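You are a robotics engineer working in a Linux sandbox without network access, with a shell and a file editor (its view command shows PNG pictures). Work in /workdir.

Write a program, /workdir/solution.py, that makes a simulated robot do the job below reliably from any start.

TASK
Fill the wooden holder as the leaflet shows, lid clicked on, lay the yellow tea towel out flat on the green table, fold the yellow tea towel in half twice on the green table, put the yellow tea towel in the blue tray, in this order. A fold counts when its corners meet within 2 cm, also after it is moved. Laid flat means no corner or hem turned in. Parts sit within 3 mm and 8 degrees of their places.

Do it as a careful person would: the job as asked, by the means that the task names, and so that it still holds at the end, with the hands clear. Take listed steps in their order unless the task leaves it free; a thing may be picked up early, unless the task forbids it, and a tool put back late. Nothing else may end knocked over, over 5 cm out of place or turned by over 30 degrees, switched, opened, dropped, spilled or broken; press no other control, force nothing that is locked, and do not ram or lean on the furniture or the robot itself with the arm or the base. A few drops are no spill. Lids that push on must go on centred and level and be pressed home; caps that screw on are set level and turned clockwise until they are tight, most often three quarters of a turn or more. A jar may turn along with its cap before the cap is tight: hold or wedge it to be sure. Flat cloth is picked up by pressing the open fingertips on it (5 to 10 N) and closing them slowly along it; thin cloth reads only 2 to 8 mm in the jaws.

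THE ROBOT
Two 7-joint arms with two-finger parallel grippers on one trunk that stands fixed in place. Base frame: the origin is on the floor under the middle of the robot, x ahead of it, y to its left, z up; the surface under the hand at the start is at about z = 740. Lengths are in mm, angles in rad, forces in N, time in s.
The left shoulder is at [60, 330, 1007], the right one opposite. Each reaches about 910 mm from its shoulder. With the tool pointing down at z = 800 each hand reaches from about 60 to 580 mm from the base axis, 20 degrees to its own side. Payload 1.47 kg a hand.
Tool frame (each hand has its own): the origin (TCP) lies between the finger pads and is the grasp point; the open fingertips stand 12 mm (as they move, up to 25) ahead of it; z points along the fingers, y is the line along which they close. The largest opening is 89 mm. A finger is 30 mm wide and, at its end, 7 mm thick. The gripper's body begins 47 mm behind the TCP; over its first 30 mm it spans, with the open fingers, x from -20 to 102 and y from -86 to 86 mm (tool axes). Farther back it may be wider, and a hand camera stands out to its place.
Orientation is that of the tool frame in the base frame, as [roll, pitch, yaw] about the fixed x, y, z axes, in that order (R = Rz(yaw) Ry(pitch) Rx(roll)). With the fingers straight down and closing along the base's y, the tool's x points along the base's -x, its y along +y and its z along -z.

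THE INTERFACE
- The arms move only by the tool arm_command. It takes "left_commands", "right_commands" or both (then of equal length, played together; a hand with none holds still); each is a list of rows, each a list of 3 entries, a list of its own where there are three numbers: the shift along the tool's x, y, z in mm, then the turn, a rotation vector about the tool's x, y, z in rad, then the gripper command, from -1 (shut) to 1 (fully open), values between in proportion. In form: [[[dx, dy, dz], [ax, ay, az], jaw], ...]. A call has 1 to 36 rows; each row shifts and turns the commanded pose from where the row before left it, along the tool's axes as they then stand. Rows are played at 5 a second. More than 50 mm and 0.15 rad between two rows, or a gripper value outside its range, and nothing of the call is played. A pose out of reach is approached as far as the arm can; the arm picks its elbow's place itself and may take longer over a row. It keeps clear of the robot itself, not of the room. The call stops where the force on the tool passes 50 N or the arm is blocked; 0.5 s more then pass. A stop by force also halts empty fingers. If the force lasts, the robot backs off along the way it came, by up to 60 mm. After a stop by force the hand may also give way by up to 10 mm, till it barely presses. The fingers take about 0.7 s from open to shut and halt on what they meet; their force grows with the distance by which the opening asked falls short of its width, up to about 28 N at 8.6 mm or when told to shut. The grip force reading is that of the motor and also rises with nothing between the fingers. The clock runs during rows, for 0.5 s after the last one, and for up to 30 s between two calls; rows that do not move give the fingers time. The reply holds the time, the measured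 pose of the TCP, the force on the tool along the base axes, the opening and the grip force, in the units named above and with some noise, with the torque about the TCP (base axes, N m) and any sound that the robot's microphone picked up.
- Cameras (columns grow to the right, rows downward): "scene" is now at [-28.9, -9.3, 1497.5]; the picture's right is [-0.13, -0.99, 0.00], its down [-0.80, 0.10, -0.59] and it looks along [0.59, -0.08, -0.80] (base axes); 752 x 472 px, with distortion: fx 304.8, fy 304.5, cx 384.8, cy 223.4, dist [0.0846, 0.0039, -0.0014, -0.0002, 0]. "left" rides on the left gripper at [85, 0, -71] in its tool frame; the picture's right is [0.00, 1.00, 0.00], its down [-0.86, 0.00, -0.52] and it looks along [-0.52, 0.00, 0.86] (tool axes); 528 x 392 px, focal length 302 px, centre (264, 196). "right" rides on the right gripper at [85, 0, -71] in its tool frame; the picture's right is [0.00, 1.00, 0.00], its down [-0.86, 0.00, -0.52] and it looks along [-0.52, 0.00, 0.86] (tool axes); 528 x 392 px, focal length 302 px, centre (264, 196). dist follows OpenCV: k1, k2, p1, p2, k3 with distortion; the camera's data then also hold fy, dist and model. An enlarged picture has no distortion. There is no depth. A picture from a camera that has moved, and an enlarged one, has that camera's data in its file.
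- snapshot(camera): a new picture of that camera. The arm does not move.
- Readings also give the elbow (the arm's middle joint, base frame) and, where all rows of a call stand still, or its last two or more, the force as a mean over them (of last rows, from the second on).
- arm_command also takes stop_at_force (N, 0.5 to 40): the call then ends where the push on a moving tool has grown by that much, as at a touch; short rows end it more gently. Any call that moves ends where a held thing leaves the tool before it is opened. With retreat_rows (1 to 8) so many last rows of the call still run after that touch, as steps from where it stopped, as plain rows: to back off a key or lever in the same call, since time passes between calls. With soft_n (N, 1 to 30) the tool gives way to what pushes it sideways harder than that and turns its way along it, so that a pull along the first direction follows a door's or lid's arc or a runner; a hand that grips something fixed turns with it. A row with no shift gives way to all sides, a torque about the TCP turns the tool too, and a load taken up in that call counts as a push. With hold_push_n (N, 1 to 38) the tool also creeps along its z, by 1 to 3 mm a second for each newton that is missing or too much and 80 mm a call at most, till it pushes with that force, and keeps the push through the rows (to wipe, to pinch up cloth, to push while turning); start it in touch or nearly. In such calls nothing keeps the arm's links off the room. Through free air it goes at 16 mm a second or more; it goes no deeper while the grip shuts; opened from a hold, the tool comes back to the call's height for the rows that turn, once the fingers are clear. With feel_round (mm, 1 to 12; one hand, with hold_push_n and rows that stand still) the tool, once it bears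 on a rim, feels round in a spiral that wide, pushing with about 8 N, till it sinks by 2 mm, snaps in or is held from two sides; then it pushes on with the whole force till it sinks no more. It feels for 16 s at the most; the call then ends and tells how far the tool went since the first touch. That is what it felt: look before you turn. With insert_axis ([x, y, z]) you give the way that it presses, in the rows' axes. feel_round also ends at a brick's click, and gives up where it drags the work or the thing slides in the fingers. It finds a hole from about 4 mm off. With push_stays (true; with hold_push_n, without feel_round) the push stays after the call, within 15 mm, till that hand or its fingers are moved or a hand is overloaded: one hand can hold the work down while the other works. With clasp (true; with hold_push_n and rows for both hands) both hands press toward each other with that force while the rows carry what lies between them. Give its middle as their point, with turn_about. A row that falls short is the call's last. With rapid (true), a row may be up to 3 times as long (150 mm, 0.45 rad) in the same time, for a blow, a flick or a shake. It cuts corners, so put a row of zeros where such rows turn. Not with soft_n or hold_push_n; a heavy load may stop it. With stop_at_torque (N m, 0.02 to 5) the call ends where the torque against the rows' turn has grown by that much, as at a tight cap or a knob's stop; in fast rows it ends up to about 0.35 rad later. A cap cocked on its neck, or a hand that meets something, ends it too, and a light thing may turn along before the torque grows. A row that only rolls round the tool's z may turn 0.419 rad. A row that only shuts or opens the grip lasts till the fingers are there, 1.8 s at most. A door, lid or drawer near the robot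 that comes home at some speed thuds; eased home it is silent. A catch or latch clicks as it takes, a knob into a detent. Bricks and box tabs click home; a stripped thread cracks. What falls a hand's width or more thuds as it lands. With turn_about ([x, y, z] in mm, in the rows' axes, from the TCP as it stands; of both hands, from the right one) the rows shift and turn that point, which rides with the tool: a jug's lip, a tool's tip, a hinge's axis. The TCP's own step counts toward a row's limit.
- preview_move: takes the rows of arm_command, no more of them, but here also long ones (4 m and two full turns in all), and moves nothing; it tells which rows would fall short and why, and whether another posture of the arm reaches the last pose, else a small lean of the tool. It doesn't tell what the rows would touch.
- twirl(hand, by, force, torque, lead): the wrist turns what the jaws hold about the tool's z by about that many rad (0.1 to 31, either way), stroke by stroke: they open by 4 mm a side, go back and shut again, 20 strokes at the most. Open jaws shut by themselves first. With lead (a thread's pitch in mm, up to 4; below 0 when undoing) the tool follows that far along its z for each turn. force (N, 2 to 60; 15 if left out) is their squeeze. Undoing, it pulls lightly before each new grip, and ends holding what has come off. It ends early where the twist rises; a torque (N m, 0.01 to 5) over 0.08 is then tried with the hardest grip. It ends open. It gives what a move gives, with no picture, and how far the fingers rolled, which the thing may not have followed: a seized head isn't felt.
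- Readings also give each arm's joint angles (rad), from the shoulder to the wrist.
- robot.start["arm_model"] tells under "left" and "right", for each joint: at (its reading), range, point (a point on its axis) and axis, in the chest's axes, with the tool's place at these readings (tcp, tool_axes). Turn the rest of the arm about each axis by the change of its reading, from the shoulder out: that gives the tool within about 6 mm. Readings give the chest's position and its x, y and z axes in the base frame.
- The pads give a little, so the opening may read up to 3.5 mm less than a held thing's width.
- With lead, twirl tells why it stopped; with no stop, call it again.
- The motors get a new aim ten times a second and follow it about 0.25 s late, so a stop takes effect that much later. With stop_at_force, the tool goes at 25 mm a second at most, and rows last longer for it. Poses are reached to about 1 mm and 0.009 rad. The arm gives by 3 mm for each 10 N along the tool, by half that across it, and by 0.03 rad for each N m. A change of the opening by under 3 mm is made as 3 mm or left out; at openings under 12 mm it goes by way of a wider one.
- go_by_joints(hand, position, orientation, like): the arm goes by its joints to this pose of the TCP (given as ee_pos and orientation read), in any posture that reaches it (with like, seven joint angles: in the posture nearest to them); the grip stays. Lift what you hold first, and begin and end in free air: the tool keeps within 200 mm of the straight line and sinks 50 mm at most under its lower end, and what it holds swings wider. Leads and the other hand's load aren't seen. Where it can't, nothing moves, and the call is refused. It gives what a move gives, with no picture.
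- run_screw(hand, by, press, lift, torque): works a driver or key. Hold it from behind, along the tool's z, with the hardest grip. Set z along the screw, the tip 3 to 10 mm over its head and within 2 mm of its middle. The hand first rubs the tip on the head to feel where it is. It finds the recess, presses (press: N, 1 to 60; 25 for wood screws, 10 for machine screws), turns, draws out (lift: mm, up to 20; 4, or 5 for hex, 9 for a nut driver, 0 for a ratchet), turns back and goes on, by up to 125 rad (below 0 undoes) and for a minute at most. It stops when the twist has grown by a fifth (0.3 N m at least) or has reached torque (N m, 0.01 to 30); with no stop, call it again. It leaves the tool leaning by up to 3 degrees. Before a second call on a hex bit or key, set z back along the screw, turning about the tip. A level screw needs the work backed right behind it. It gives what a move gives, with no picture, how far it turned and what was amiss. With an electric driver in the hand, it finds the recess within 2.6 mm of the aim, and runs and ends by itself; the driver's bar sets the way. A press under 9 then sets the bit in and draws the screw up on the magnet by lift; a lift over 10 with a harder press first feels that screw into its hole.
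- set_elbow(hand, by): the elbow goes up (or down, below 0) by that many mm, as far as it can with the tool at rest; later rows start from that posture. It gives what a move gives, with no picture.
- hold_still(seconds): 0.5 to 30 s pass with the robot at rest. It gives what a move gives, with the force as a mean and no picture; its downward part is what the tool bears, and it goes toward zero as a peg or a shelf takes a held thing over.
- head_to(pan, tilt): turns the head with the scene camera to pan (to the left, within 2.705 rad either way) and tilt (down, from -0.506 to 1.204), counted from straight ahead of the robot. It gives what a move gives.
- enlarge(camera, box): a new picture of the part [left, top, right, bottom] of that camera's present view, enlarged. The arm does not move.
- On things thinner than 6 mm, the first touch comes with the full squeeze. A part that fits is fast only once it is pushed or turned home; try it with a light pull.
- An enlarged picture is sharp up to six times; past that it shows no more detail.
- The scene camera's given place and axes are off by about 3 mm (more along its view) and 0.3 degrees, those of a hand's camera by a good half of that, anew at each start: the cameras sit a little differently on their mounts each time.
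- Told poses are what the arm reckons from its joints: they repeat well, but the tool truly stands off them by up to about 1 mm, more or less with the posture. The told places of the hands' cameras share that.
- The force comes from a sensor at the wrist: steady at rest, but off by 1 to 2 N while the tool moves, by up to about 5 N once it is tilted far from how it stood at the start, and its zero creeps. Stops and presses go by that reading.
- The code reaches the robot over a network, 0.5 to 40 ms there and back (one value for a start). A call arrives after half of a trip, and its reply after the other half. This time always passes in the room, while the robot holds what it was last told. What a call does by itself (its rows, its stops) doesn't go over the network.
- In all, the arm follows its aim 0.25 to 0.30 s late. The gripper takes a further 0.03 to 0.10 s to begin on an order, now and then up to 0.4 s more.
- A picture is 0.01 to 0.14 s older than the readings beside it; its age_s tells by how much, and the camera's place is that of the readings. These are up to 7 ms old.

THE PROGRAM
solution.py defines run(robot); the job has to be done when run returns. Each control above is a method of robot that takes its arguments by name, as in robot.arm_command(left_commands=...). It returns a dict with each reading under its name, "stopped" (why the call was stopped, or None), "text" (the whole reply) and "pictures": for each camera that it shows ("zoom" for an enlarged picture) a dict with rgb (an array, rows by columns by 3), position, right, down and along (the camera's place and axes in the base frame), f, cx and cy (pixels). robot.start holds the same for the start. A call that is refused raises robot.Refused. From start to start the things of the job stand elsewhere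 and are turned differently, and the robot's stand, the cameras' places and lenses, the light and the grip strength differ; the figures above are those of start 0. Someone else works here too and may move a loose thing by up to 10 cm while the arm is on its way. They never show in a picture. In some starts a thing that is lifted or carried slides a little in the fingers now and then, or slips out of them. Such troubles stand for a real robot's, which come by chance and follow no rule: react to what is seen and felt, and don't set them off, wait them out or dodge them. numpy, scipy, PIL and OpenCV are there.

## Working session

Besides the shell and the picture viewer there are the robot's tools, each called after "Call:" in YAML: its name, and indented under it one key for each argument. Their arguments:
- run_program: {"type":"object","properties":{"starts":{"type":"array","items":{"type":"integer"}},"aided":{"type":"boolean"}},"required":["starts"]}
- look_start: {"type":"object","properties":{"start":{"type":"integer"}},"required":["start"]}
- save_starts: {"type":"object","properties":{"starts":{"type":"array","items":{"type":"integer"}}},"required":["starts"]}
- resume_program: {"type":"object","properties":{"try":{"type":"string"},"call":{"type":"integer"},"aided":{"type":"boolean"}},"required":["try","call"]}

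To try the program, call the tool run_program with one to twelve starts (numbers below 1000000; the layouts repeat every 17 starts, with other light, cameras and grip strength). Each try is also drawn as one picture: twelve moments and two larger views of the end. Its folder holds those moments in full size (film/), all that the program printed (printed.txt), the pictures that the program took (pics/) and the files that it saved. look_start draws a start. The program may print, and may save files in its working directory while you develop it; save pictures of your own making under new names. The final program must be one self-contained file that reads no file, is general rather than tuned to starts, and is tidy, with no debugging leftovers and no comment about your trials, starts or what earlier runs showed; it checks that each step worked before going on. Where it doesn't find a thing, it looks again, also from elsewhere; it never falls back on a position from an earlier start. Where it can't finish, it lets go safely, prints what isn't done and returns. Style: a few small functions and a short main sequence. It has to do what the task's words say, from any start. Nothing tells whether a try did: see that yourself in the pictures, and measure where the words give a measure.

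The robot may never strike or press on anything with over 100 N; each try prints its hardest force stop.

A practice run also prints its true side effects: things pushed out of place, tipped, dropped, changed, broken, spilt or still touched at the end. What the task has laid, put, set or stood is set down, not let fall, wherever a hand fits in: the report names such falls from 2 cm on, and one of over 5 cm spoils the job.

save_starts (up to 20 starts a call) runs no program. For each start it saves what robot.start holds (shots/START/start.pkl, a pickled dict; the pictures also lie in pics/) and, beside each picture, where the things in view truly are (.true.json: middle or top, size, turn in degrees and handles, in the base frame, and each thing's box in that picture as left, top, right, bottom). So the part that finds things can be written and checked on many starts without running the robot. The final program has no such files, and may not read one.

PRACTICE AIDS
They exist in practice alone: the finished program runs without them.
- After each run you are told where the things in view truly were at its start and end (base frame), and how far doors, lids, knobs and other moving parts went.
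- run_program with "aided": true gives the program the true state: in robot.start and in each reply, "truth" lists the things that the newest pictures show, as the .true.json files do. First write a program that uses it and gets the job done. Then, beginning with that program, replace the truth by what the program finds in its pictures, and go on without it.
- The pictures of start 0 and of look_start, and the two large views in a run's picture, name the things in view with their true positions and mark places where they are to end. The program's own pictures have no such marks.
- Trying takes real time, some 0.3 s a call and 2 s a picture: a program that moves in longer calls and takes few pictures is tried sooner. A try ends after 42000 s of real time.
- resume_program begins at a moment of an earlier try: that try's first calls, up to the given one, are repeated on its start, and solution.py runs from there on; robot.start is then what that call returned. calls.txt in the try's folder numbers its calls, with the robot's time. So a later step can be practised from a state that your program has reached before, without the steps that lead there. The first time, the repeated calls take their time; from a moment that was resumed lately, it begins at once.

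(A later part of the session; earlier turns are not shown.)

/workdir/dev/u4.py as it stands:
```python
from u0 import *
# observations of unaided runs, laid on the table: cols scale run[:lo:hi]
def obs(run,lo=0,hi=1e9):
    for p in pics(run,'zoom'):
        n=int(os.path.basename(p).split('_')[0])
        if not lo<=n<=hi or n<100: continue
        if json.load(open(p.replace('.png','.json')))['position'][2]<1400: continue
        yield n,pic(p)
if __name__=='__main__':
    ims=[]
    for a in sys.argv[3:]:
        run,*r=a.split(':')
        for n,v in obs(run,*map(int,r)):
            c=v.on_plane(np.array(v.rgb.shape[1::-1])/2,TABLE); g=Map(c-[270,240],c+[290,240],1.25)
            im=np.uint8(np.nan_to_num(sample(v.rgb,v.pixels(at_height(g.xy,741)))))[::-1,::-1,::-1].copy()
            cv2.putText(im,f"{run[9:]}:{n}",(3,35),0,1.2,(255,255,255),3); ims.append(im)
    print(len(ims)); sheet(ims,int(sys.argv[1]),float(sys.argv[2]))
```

View /workdir/view/m.png

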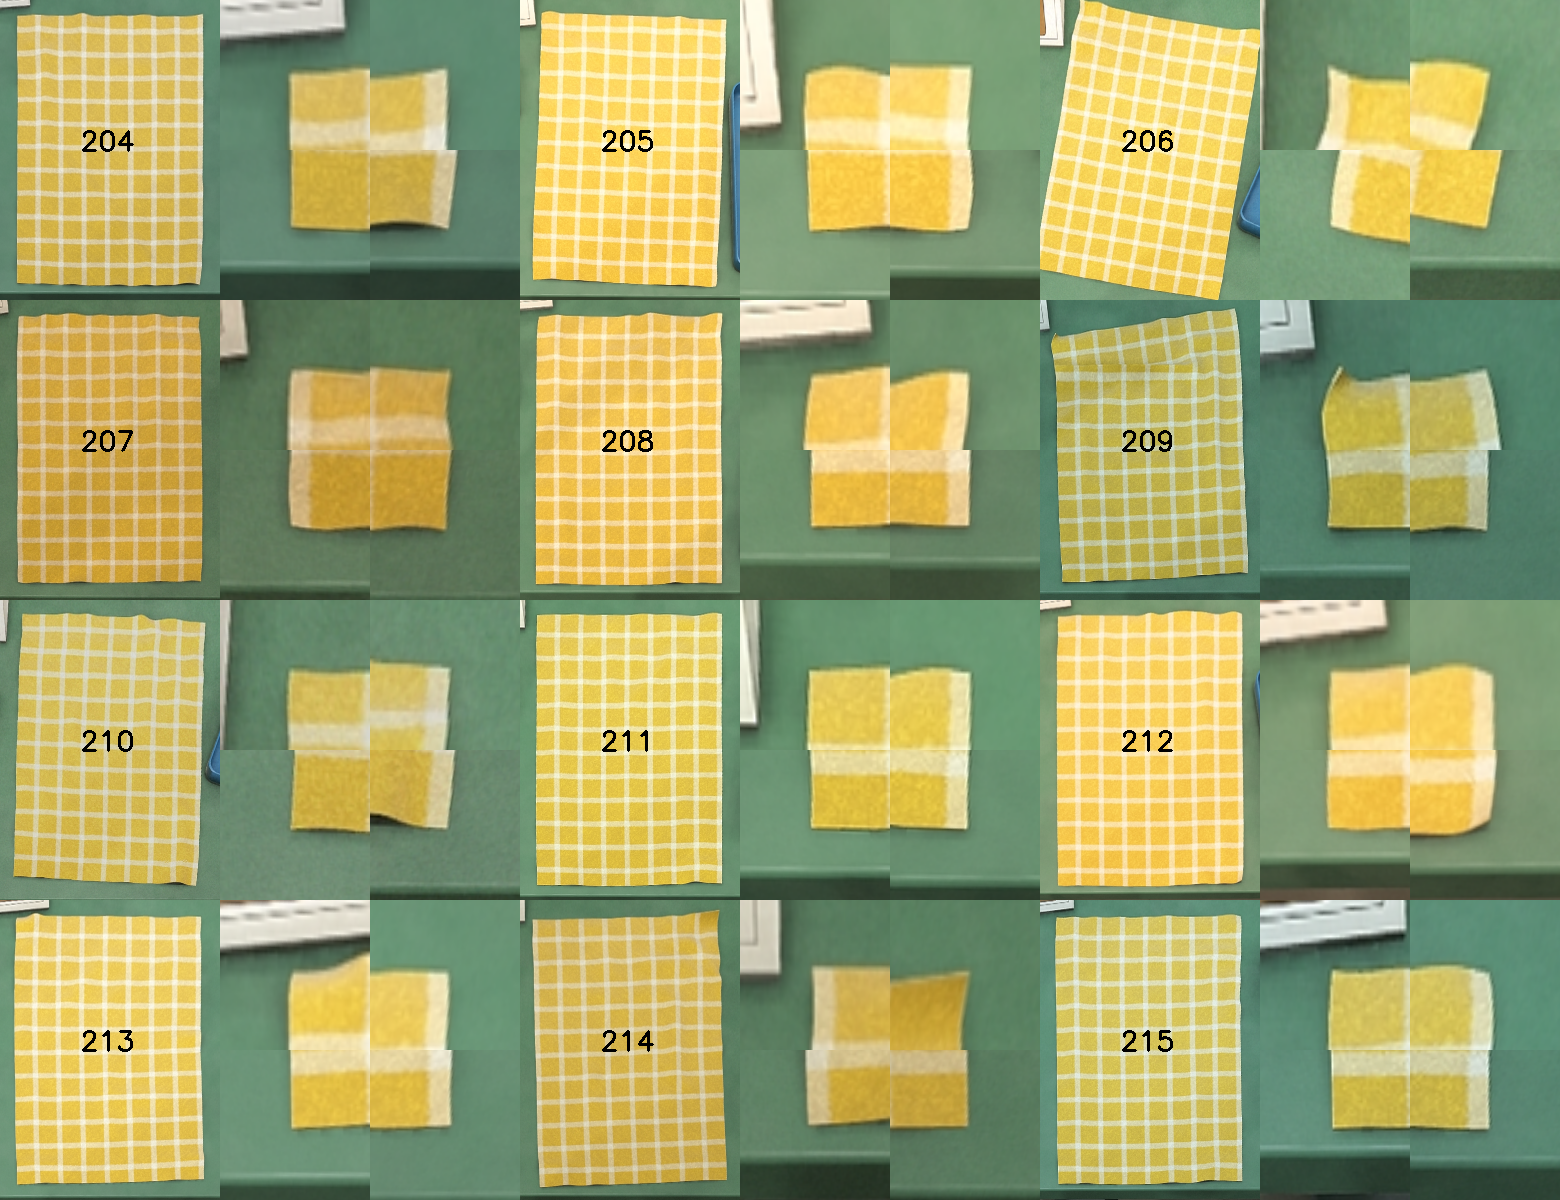

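View /workdir/runs/092_start205/film.png

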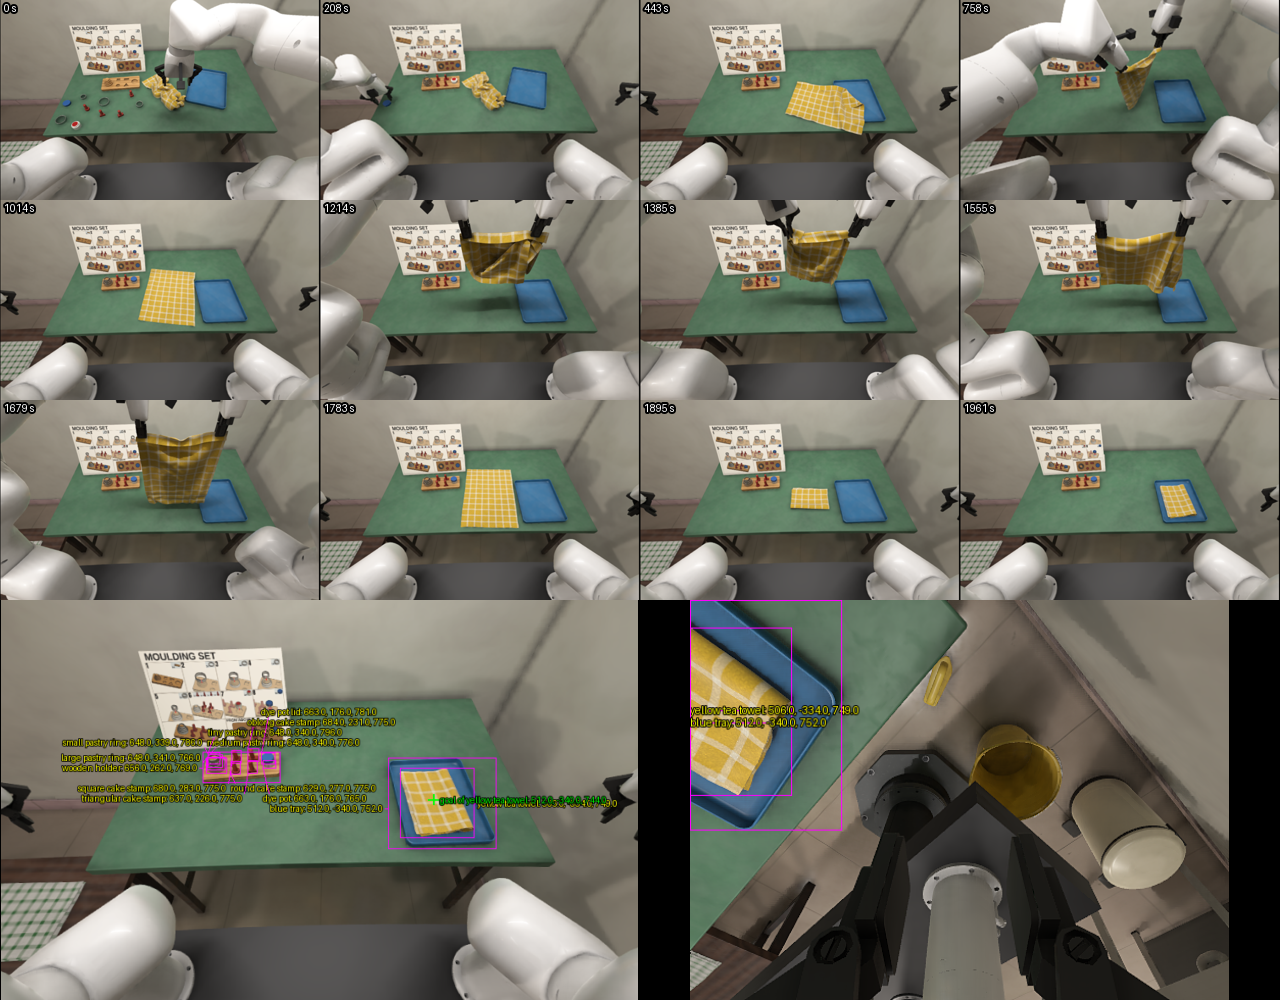

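```bash
cd /workdir && ls runs/092_start205 && cat runs/092_start205/printed.txt | tail -20; ls dev; cat dev/main.py
```

```text
calls.txt
film
film.png
pics
printed.txt
solution.py
The holder is filled, and the towel lies folded in the tray.
base.py
build.sh
cloth.py
cloth0.py
cloth18.py
cloth4.py
cloth5.py
dbg.py
e1.py
e10.py
e11.py
e12.py
e13.py
e14.py
e15.py
e16.py
e17.py
e18.py
e19.py
e2.py
e20.py
e21.py
e22.py
e23.py
e24.py
e25.py
e26.py
e27.py
e28.py
e29.py
e3.py
e30.py
e31.py
e32.py
e33.py
e34.py
e35.py
e4.py
e5.py
e6.py
e7.py
e8.py
e9.py
edit.py
explib.py
filled.pkl
final1.py
final2.py
fit.py
full.sh
head.txt
holder.py
holder0.py
holder1.py
holder2.py
kin.py
last.sh
lint.py
lint2.py
m1.py
m10.py
m11.py
m12.py
m13.py
m14.py
m15.py
m16.py
m17.py
m18.py
m19.py
m2.py
m20.py
m21.py
m22.py
m23.py
m24.py
m25.py
m26.py
m27.py
m28.py
m29.py
m3.py
m30.py
m31.py
m32.py
m33.py
m34.py
m35.py
m36.py
m37.py
m38.py
m39.py
m4.py
m40.py
m41.py
m42.py
m43.py
m44.py
m45.py
m46.py
m47.py
m48.py
m49.py
m5.py
m50.py
m51.py
m52.py
m53.py
m54.py
m55.py
m56.py
m57.py
m58.py
m6.py
m7.py
m8.py
m9.py
main.py
mock.py
mont.py
off.py
parts.py
parts0.py
strip.py
towel.py
towel0.py
towel1.py
towel10.py
towel11.py
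towel12.py
towel13.py
towel14.py
towel15.py
towel16.py
towel17.py
towel18.py
towel19.py
towel2.py
towel20.py
towel3.py
towel4.py
towel5.py
towel6.py
towel7.py
towel8.py
towel9.py
trays.pkl
u0.py
u1.py
u2.py
u3.py
u4.py
u5.py
u6.py
u7.py
u8.py
u9.py
var.sh


# ---------------------------------------------------------------- the job

STEPS = ["fill the holder", "lay the towel out flat", "fold it once", "fold it again", "put it in the tray"]


def run(robot):
    robot = Tap(robot)
    rig, towel = Rig(robot), None
    try:
        rig.clear_hands()
        filling = Filling(rig, rig.seek(find_table, "green table")[1])
        filling.fill()
        note("PART1 DONE real", time.time() - robot.t0, "scene error", rig.scene_error, "holder", filling.holder)
        rig.clear_hands()
        towel = Towel(rig, rig.seek(find_table, "green table")[1], filling.holder)
        TRY["limit"] = robot.t + LIMIT if robot.truth else 1e9
        towel.tidy()
        filling.check()
        print("The holder is filled, and the towel lies folded in the tray.")
    except (Trouble, robot.Refused) as trouble:
        note("TROUBLE", trouble)
        print(f"Stopped, as {trouble}. Not done:", ", ".join(STEPS[towel.stage + 1 if towel else 0:] or STEPS[:1]))
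        if towel:
            towel.put_down()
    rig.clear_hands()
    note("real", time.time() - robot.t0)
```

```bash
cd /workdir && cat dev/u8.py; head -3 runs/092_start205/calls.txt | cut -c1-200; ls runs/092_start205/pics | grep -E "scene|zoom" | grep png | head -80 | tr '\n' ' '; echo; cat runs/092_start205/pics/$(ls runs/092_start205/pics | grep scene.json | sed -n 5p)
```

```text
from u4 import *
ims=[]
for run in sorted(glob.glob(f'/workdir/runs/{sys.argv[1]}_*')):
    run=os.path.basename(run)
    for n,v in list(obs(run))[::-1]:
        c=v.on_plane(np.array(v.rgb.shape[1::-1])/2,TABLE)
        C=Cloth(v,c-[270,300],c+[330,300],2.5)
        if C.area>135000:
            fr=C.frame(); C=Cloth(v,fr.min(0)-30,fr.max(0)+30)
            print(run,n,C.lengths().round(),[round(float(C.corner_near(t).quality),2) for t in C.tips()],round(C.wrinkles()))
            def cut(lo,hi,cell):
                g=Map(lo,hi,cell); return np.uint8(np.nan_to_num(sample(v.rgb,v.pixels(at_height(g.xy,741)))))[::-1,::-1,::-1].copy()
            T=C.tips().round(); k=[cut(t-30,t+30,0.4)[:150,:150] for t in T]
            m=T.mean(0).round(); im=np.hstack([cut(m-[255,187],m+[255,187],1.7)[:300],np.vstack([np.hstack([k[3],k[2]]),np.hstack([k[0],k[1]])])])
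            cv2.putText(im,f"{run[9:]}",(80,150),0,.9,(0,0,0),2); ims.append(im); break
sheet(ims,3,1)
1 3.5 s go_by_joints
2 6.7 s go_by_joints
3 6.7 s snapshot
000_scene.png 004_scene.png 005_scene.png 006_zoom.png 012_zoom.png 023_zoom.png 033_zoom.png 044_zoom.png 055_zoom.png 066_zoom.png 077_zoom.png 088_zoom.png 098_zoom.png 109_zoom.png 120_zoom.png 130_zoom.png 141_zoom.png 151_zoom.png 161_zoom.png 171_zoom.png 181_zoom.png 191_zoom.png 201_zoom.png 211_zoom.png 233_scene.png 237_scene.png 238_zoom.png 244_scene.png 245_zoom.png 251_scene.png 252_zoom.png 269_scene.png 277_scene.png 278_zoom.png 284_scene.png 285_zoom.png 296_scene.png 306_scene.png 307_zoom.png 318_scene.png 325_scene.png 326_zoom.png 337_scene.png 350_scene.png 351_zoom.png 362_scene.png 376_scene.png 377_zoom.png 397_scene.png 398_zoom.png 414_scene.png 423_scene.png 424_zoom.png 434_scene.png 443_scene.png 444_zoom.png 461_scene.png 470_scene.png 471_zoom.png 481_scene.png 490_scene.png 491_zoom.png 501_scene.png 510_scene.png 511_zoom.png 521_scene.png 533_scene.png 534_zoom.png 544_scene.png 553_scene.png 554_zoom.png 564_scene.png 574_scene.png 575_zoom.png 588_scene.png 589_zoom.png 615_scene.png 616_zoom.png 617_scene.png 618_zoom.png 
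{"position": [-27.2, -1.8, 1499.2], "right": [-0.0238, -0.9997, 0.0], "down": [-0.7905, 0.0189, -0.6122], "along": [0.6121, -0.0146, -0.7907], "f": 358.4, "cx": 384.8, "cy": 223.4, "fy": 358.0, "dist": [0.0846, 0.0039, -0.0014, -0.0002, 0], "model": "radial", "age_s": 0.128}
```

```bash
cd /workdir && cut -c1-90 runs/092_start205/calls.txt | awk 'NR>=150 && NR<=330' | grep -vE "preview" | head -150; ls runs/092_start214/pics | grep png | tail -40 | tr '\n' ' '
```

```text
150 177.8 s arm_command
151 178.9 s arm_command
152 181.2 s arm_command
153 181.2 s snapshot
154 181.2 s enlarge
155 182.8 s arm_command
156 182.8 s snapshot
157 184.6 s arm_command
158 185.7 s arm_command
159 187.1 s arm_command
160 188.4 s arm_command
161 193.5 s arm_command
162 193.5 s snapshot
163 193.5 s enlarge
164 194.4 s arm_command
165 196.1 s arm_command
166 197.1 s arm_command
167 199.6 s arm_command
168 201.0 s arm_command
169 202.1 s arm_command
170 205.4 s arm_command
171 205.4 s snapshot
172 205.4 s enlarge
173 207.9 s arm_command
174 207.9 s snapshot
175 209.5 s arm_command
176 210.6 s arm_command
177 212.0 s arm_command
178 213.3 s arm_command
179 218.4 s arm_command
180 218.4 s snapshot
181 218.4 s enlarge
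182 219.3 s arm_command
183 220.6 s arm_command
184 221.5 s arm_command
185 223.4 s arm_command
186 224.8 s arm_command
187 225.7 s arm_command
188 228.4 s arm_command
189 231.1 s arm_command
190 232.3 s arm_command
191 233.4 s arm_command
192 234.5 s arm_command
193 235.7 s arm_command
194 236.8 s arm_command
195 237.5 s arm_command
196 238.4 s arm_command
197 241.4 s arm_command
198 241.4 s snapshot
199 243.8 s go_by_joints
200 243.8 s snapshot
201 246.1 s arm_command
202 246.1 s snapshot
203 248.2 s go_by_joints
204 248.2 s snapshot
205 248.3 s enlarge
206 251.4 s arm_command
207 252.9 s arm_command
208 254.0 s arm_command
209 255.0 s arm_command
210 256.8 s go_by_joints
211 256.8 s snapshot
212 256.9 s enlarge
213 259.9 s arm_command
214 261.6 s arm_command
215 264.9 s arm_command
216 266.0 s arm_command
217 267.6 s go_by_joints
218 267.6 s snapshot
219 267.6 s enlarge
220 271.6 s arm_command
221 273.9 s arm_command
222 275.8 s arm_command
223 279.3 s arm_command
224 280.2 s arm_command
225 281.4 s arm_command
226 286.5 s arm_command
227 288.0 s arm_command
228 290.1 s arm_command
229 294.9 s arm_command
230 296.6 s arm_command
231 303.5 s arm_command
232 304.9 s arm_command
233 305.7 s arm_command
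234 305.7 s snapshot
235 310.0 s arm_command
236 315.5 s arm_command
237 317.0 s arm_command
238 318.1 s arm_command
239 321.2 s go_by_joints
240 323.3 s go_by_joints
241 323.3 s snapshot
242 323.4 s enlarge
243 326.4 s arm_command
244 328.1 s arm_command
245 330.8 s arm_command
246 332.0 s arm_command
247 333.5 s go_by_joints
248 333.5 s snapshot
249 333.6 s enlarge
250 337.2 s arm_command
251 341.9 s arm_command
252 342.8 s arm_command
253 344.9 s arm_command
254 345.9 s arm_command
255 347.9 s arm_command
256 357.3 s arm_command
257 358.2 s arm_command
258 366.0 s arm_command
259 366.0 s snapshot
260 371.7 s arm_command
261 378.8 s arm_command
262 380.3 s arm_command
263 381.2 s arm_command
264 383.2 s arm_command
265 386.2 s go_by_joints
266 387.5 s arm_command
267 390.0 s go_by_joints
268 390.0 s snapshot
269 390.1 s enlarge
270 394.9 s arm_command
271 398.8 s arm_command
272 399.7 s arm_command
273 401.8 s arm_command
274 402.8 s arm_command
275 404.9 s arm_command
276 414.1 s arm_command
277 415.6 s arm_command
278 422.9 s arm_command
279 422.9 s snapshot
280 428.0 s arm_command
281 433.4 s arm_command
282 434.9 s arm_command
283 435.8 s arm_command
284 439.3 s go_by_joints
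285 442.5 s go_by_joints
286 442.5 s snapshot
287 442.6 s enlarge
288 446.3 s arm_command
289 450.4 s arm_command
290 451.3 s arm_command
291 453.3 s arm_command
292 454.3 s arm_command
293 456.4 s arm_command
294 459.9 s arm_command
295 460.8 s arm_command
296 468.4 s arm_command
297 468.5 s snapshot
298 473.6 s arm_command
299 479.9 s arm_command
211_left.png 212_zoom.png 232_left.png 234_scene.png 236_left.png 238_scene.png 239_zoom.png 250_scene.png 251_zoom.png 268_scene.png 278_scene.png 279_zoom.png 290_scene.png 300_scene.png 301_zoom.png 312_scene.png 323_scene.png 324_zoom.png 338_scene.png 339_zoom.png 352_scene.png 353_zoom.png 355_left.png 358_right.png 368_left.png 369_right.png 379_scene.png 380_zoom.png 393_scene.png 394_zoom.png 400_left.png 401_right.png 410_scene.png 411_zoom.png 420_scene.png 421_zoom.png 429_scene.png 438_scene.png 439_zoom.png 441_left.png 
```

```bash
cd /workdir && python3 - <<'E'
import cv2,numpy as np
def g(r,n):
    im=cv2.imread(f'runs/{r}/pics/{n}.png'); im=cv2.resize(im,(520,340)); cv2.putText(im,r[-3:]+' '+n,(5,22),0,.7,(255,255,255),2); return im
a=[g('092_start205',n) for n in ['233_scene','237_scene','244_scene','251_scene','269_scene','277_scene','284_scene','296_scene','306_scene','318_scene','325_scene']]
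a+=[g('092_start214','353_zoom')]
cv2.imwrite('view/m2.png',np.vstack([np.hstack(a[i:i+3]) for i in range(0,12,3)]))
b=[cv2.resize(cv2.imread(f'runs/092_start214/pics/{n}.png'),(780,560)) for n in ['353_zoom','355_left','358_right','339_zoom']]
cv2.imwrite('view/m3.png',np.vstack([np.hstack(b[:2]),np.hstack(b[2:])]))
E
```

```text
(no output)
```

View /workdir/view/m2.png

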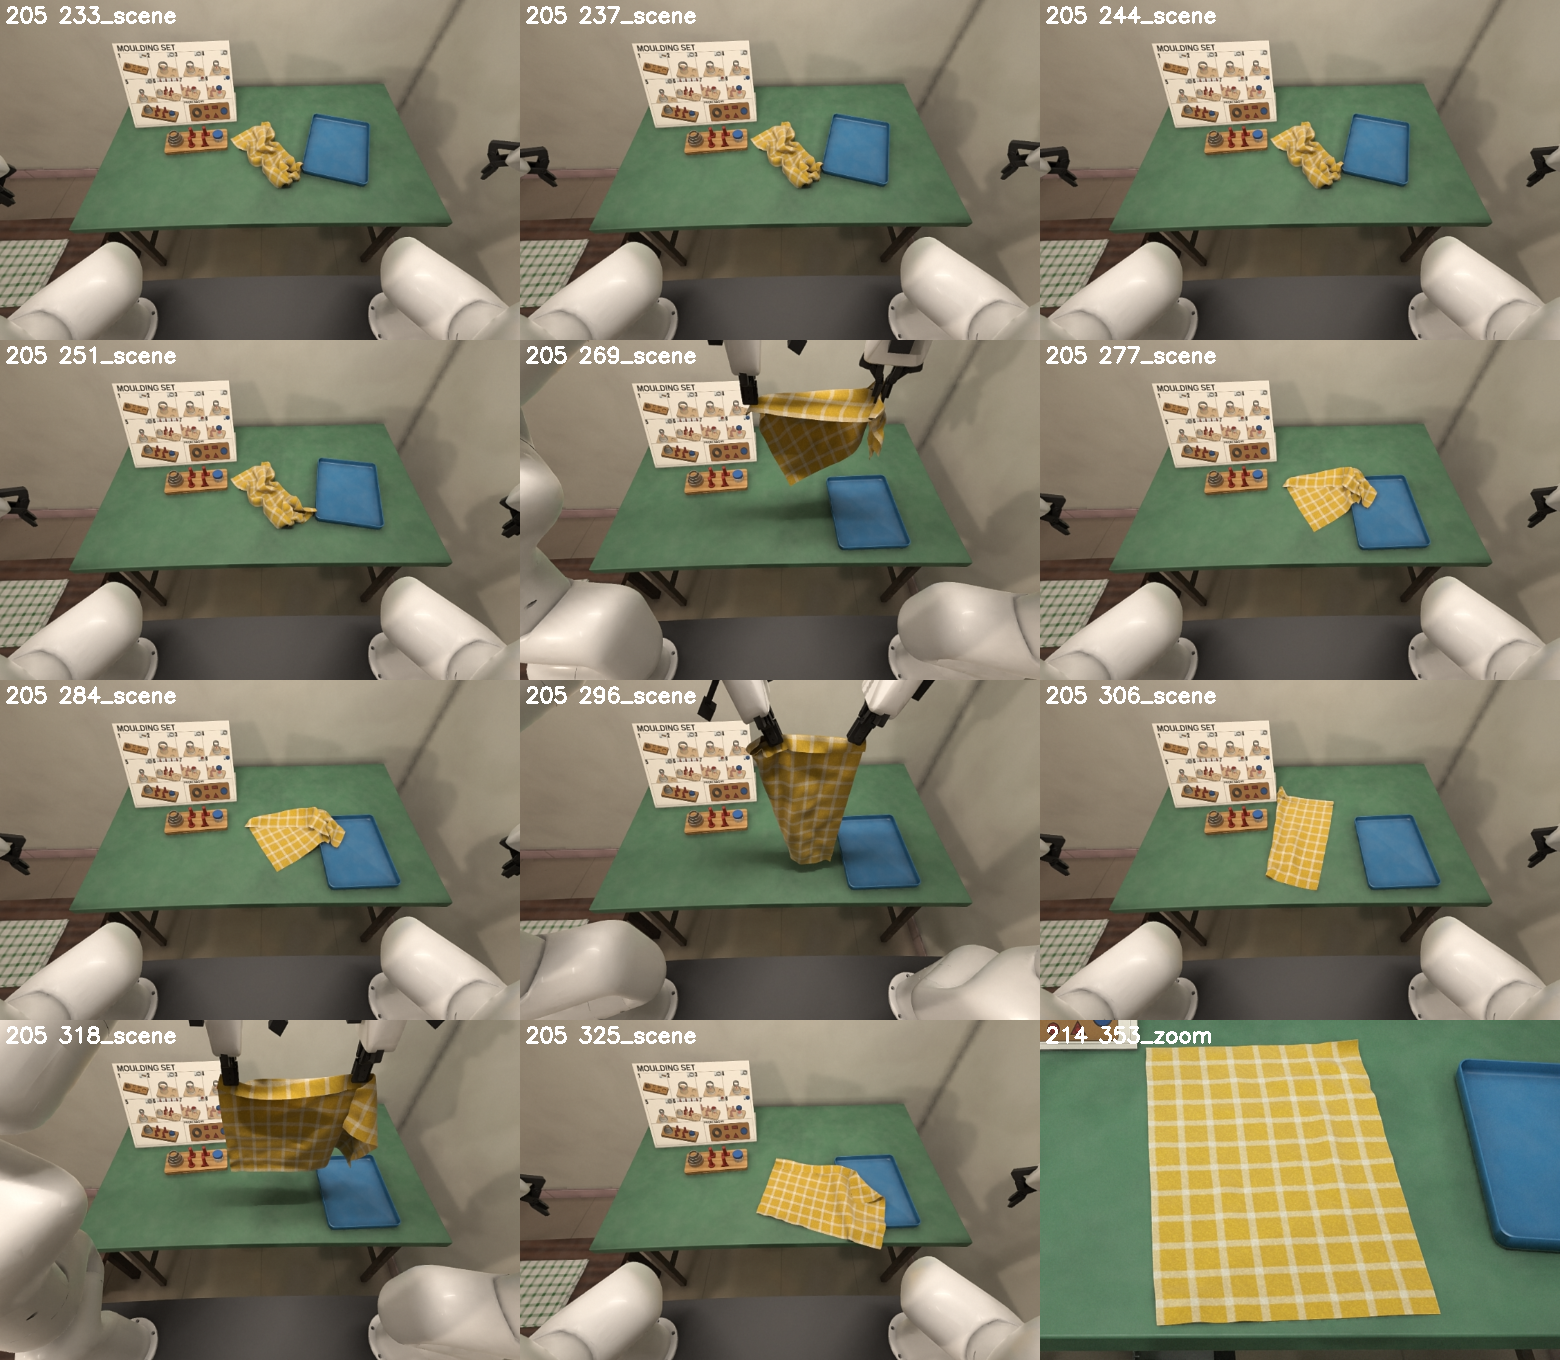

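View /workdir/view/m3.png

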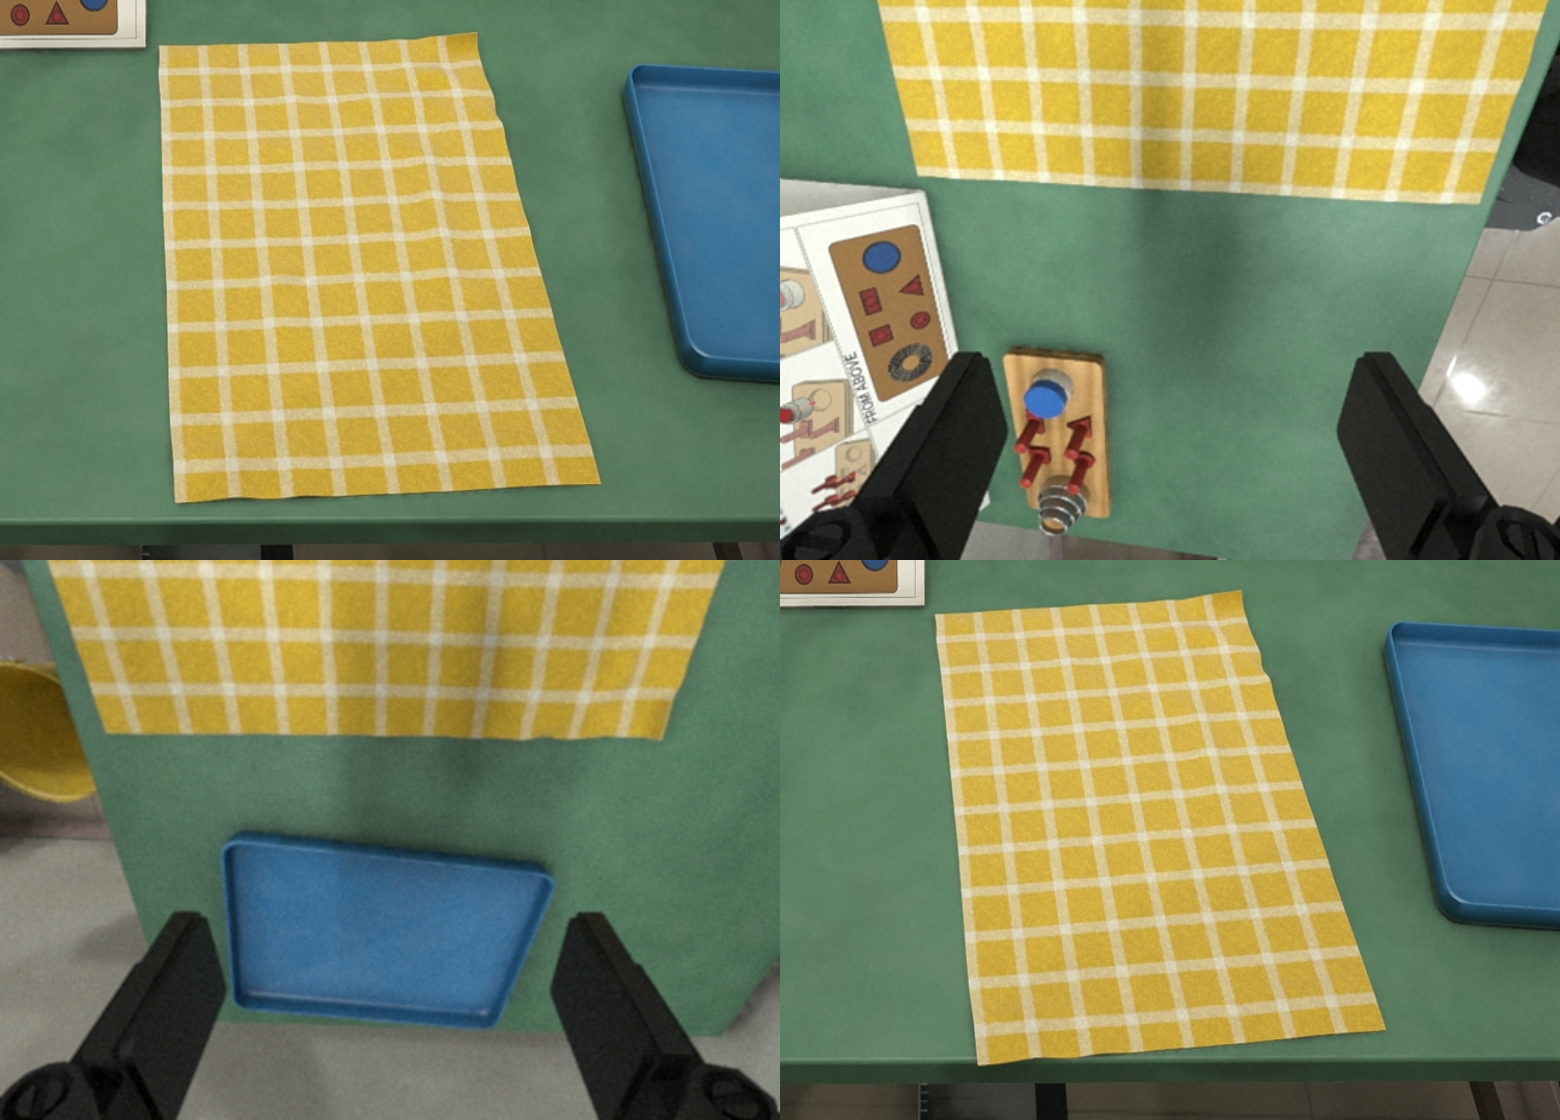

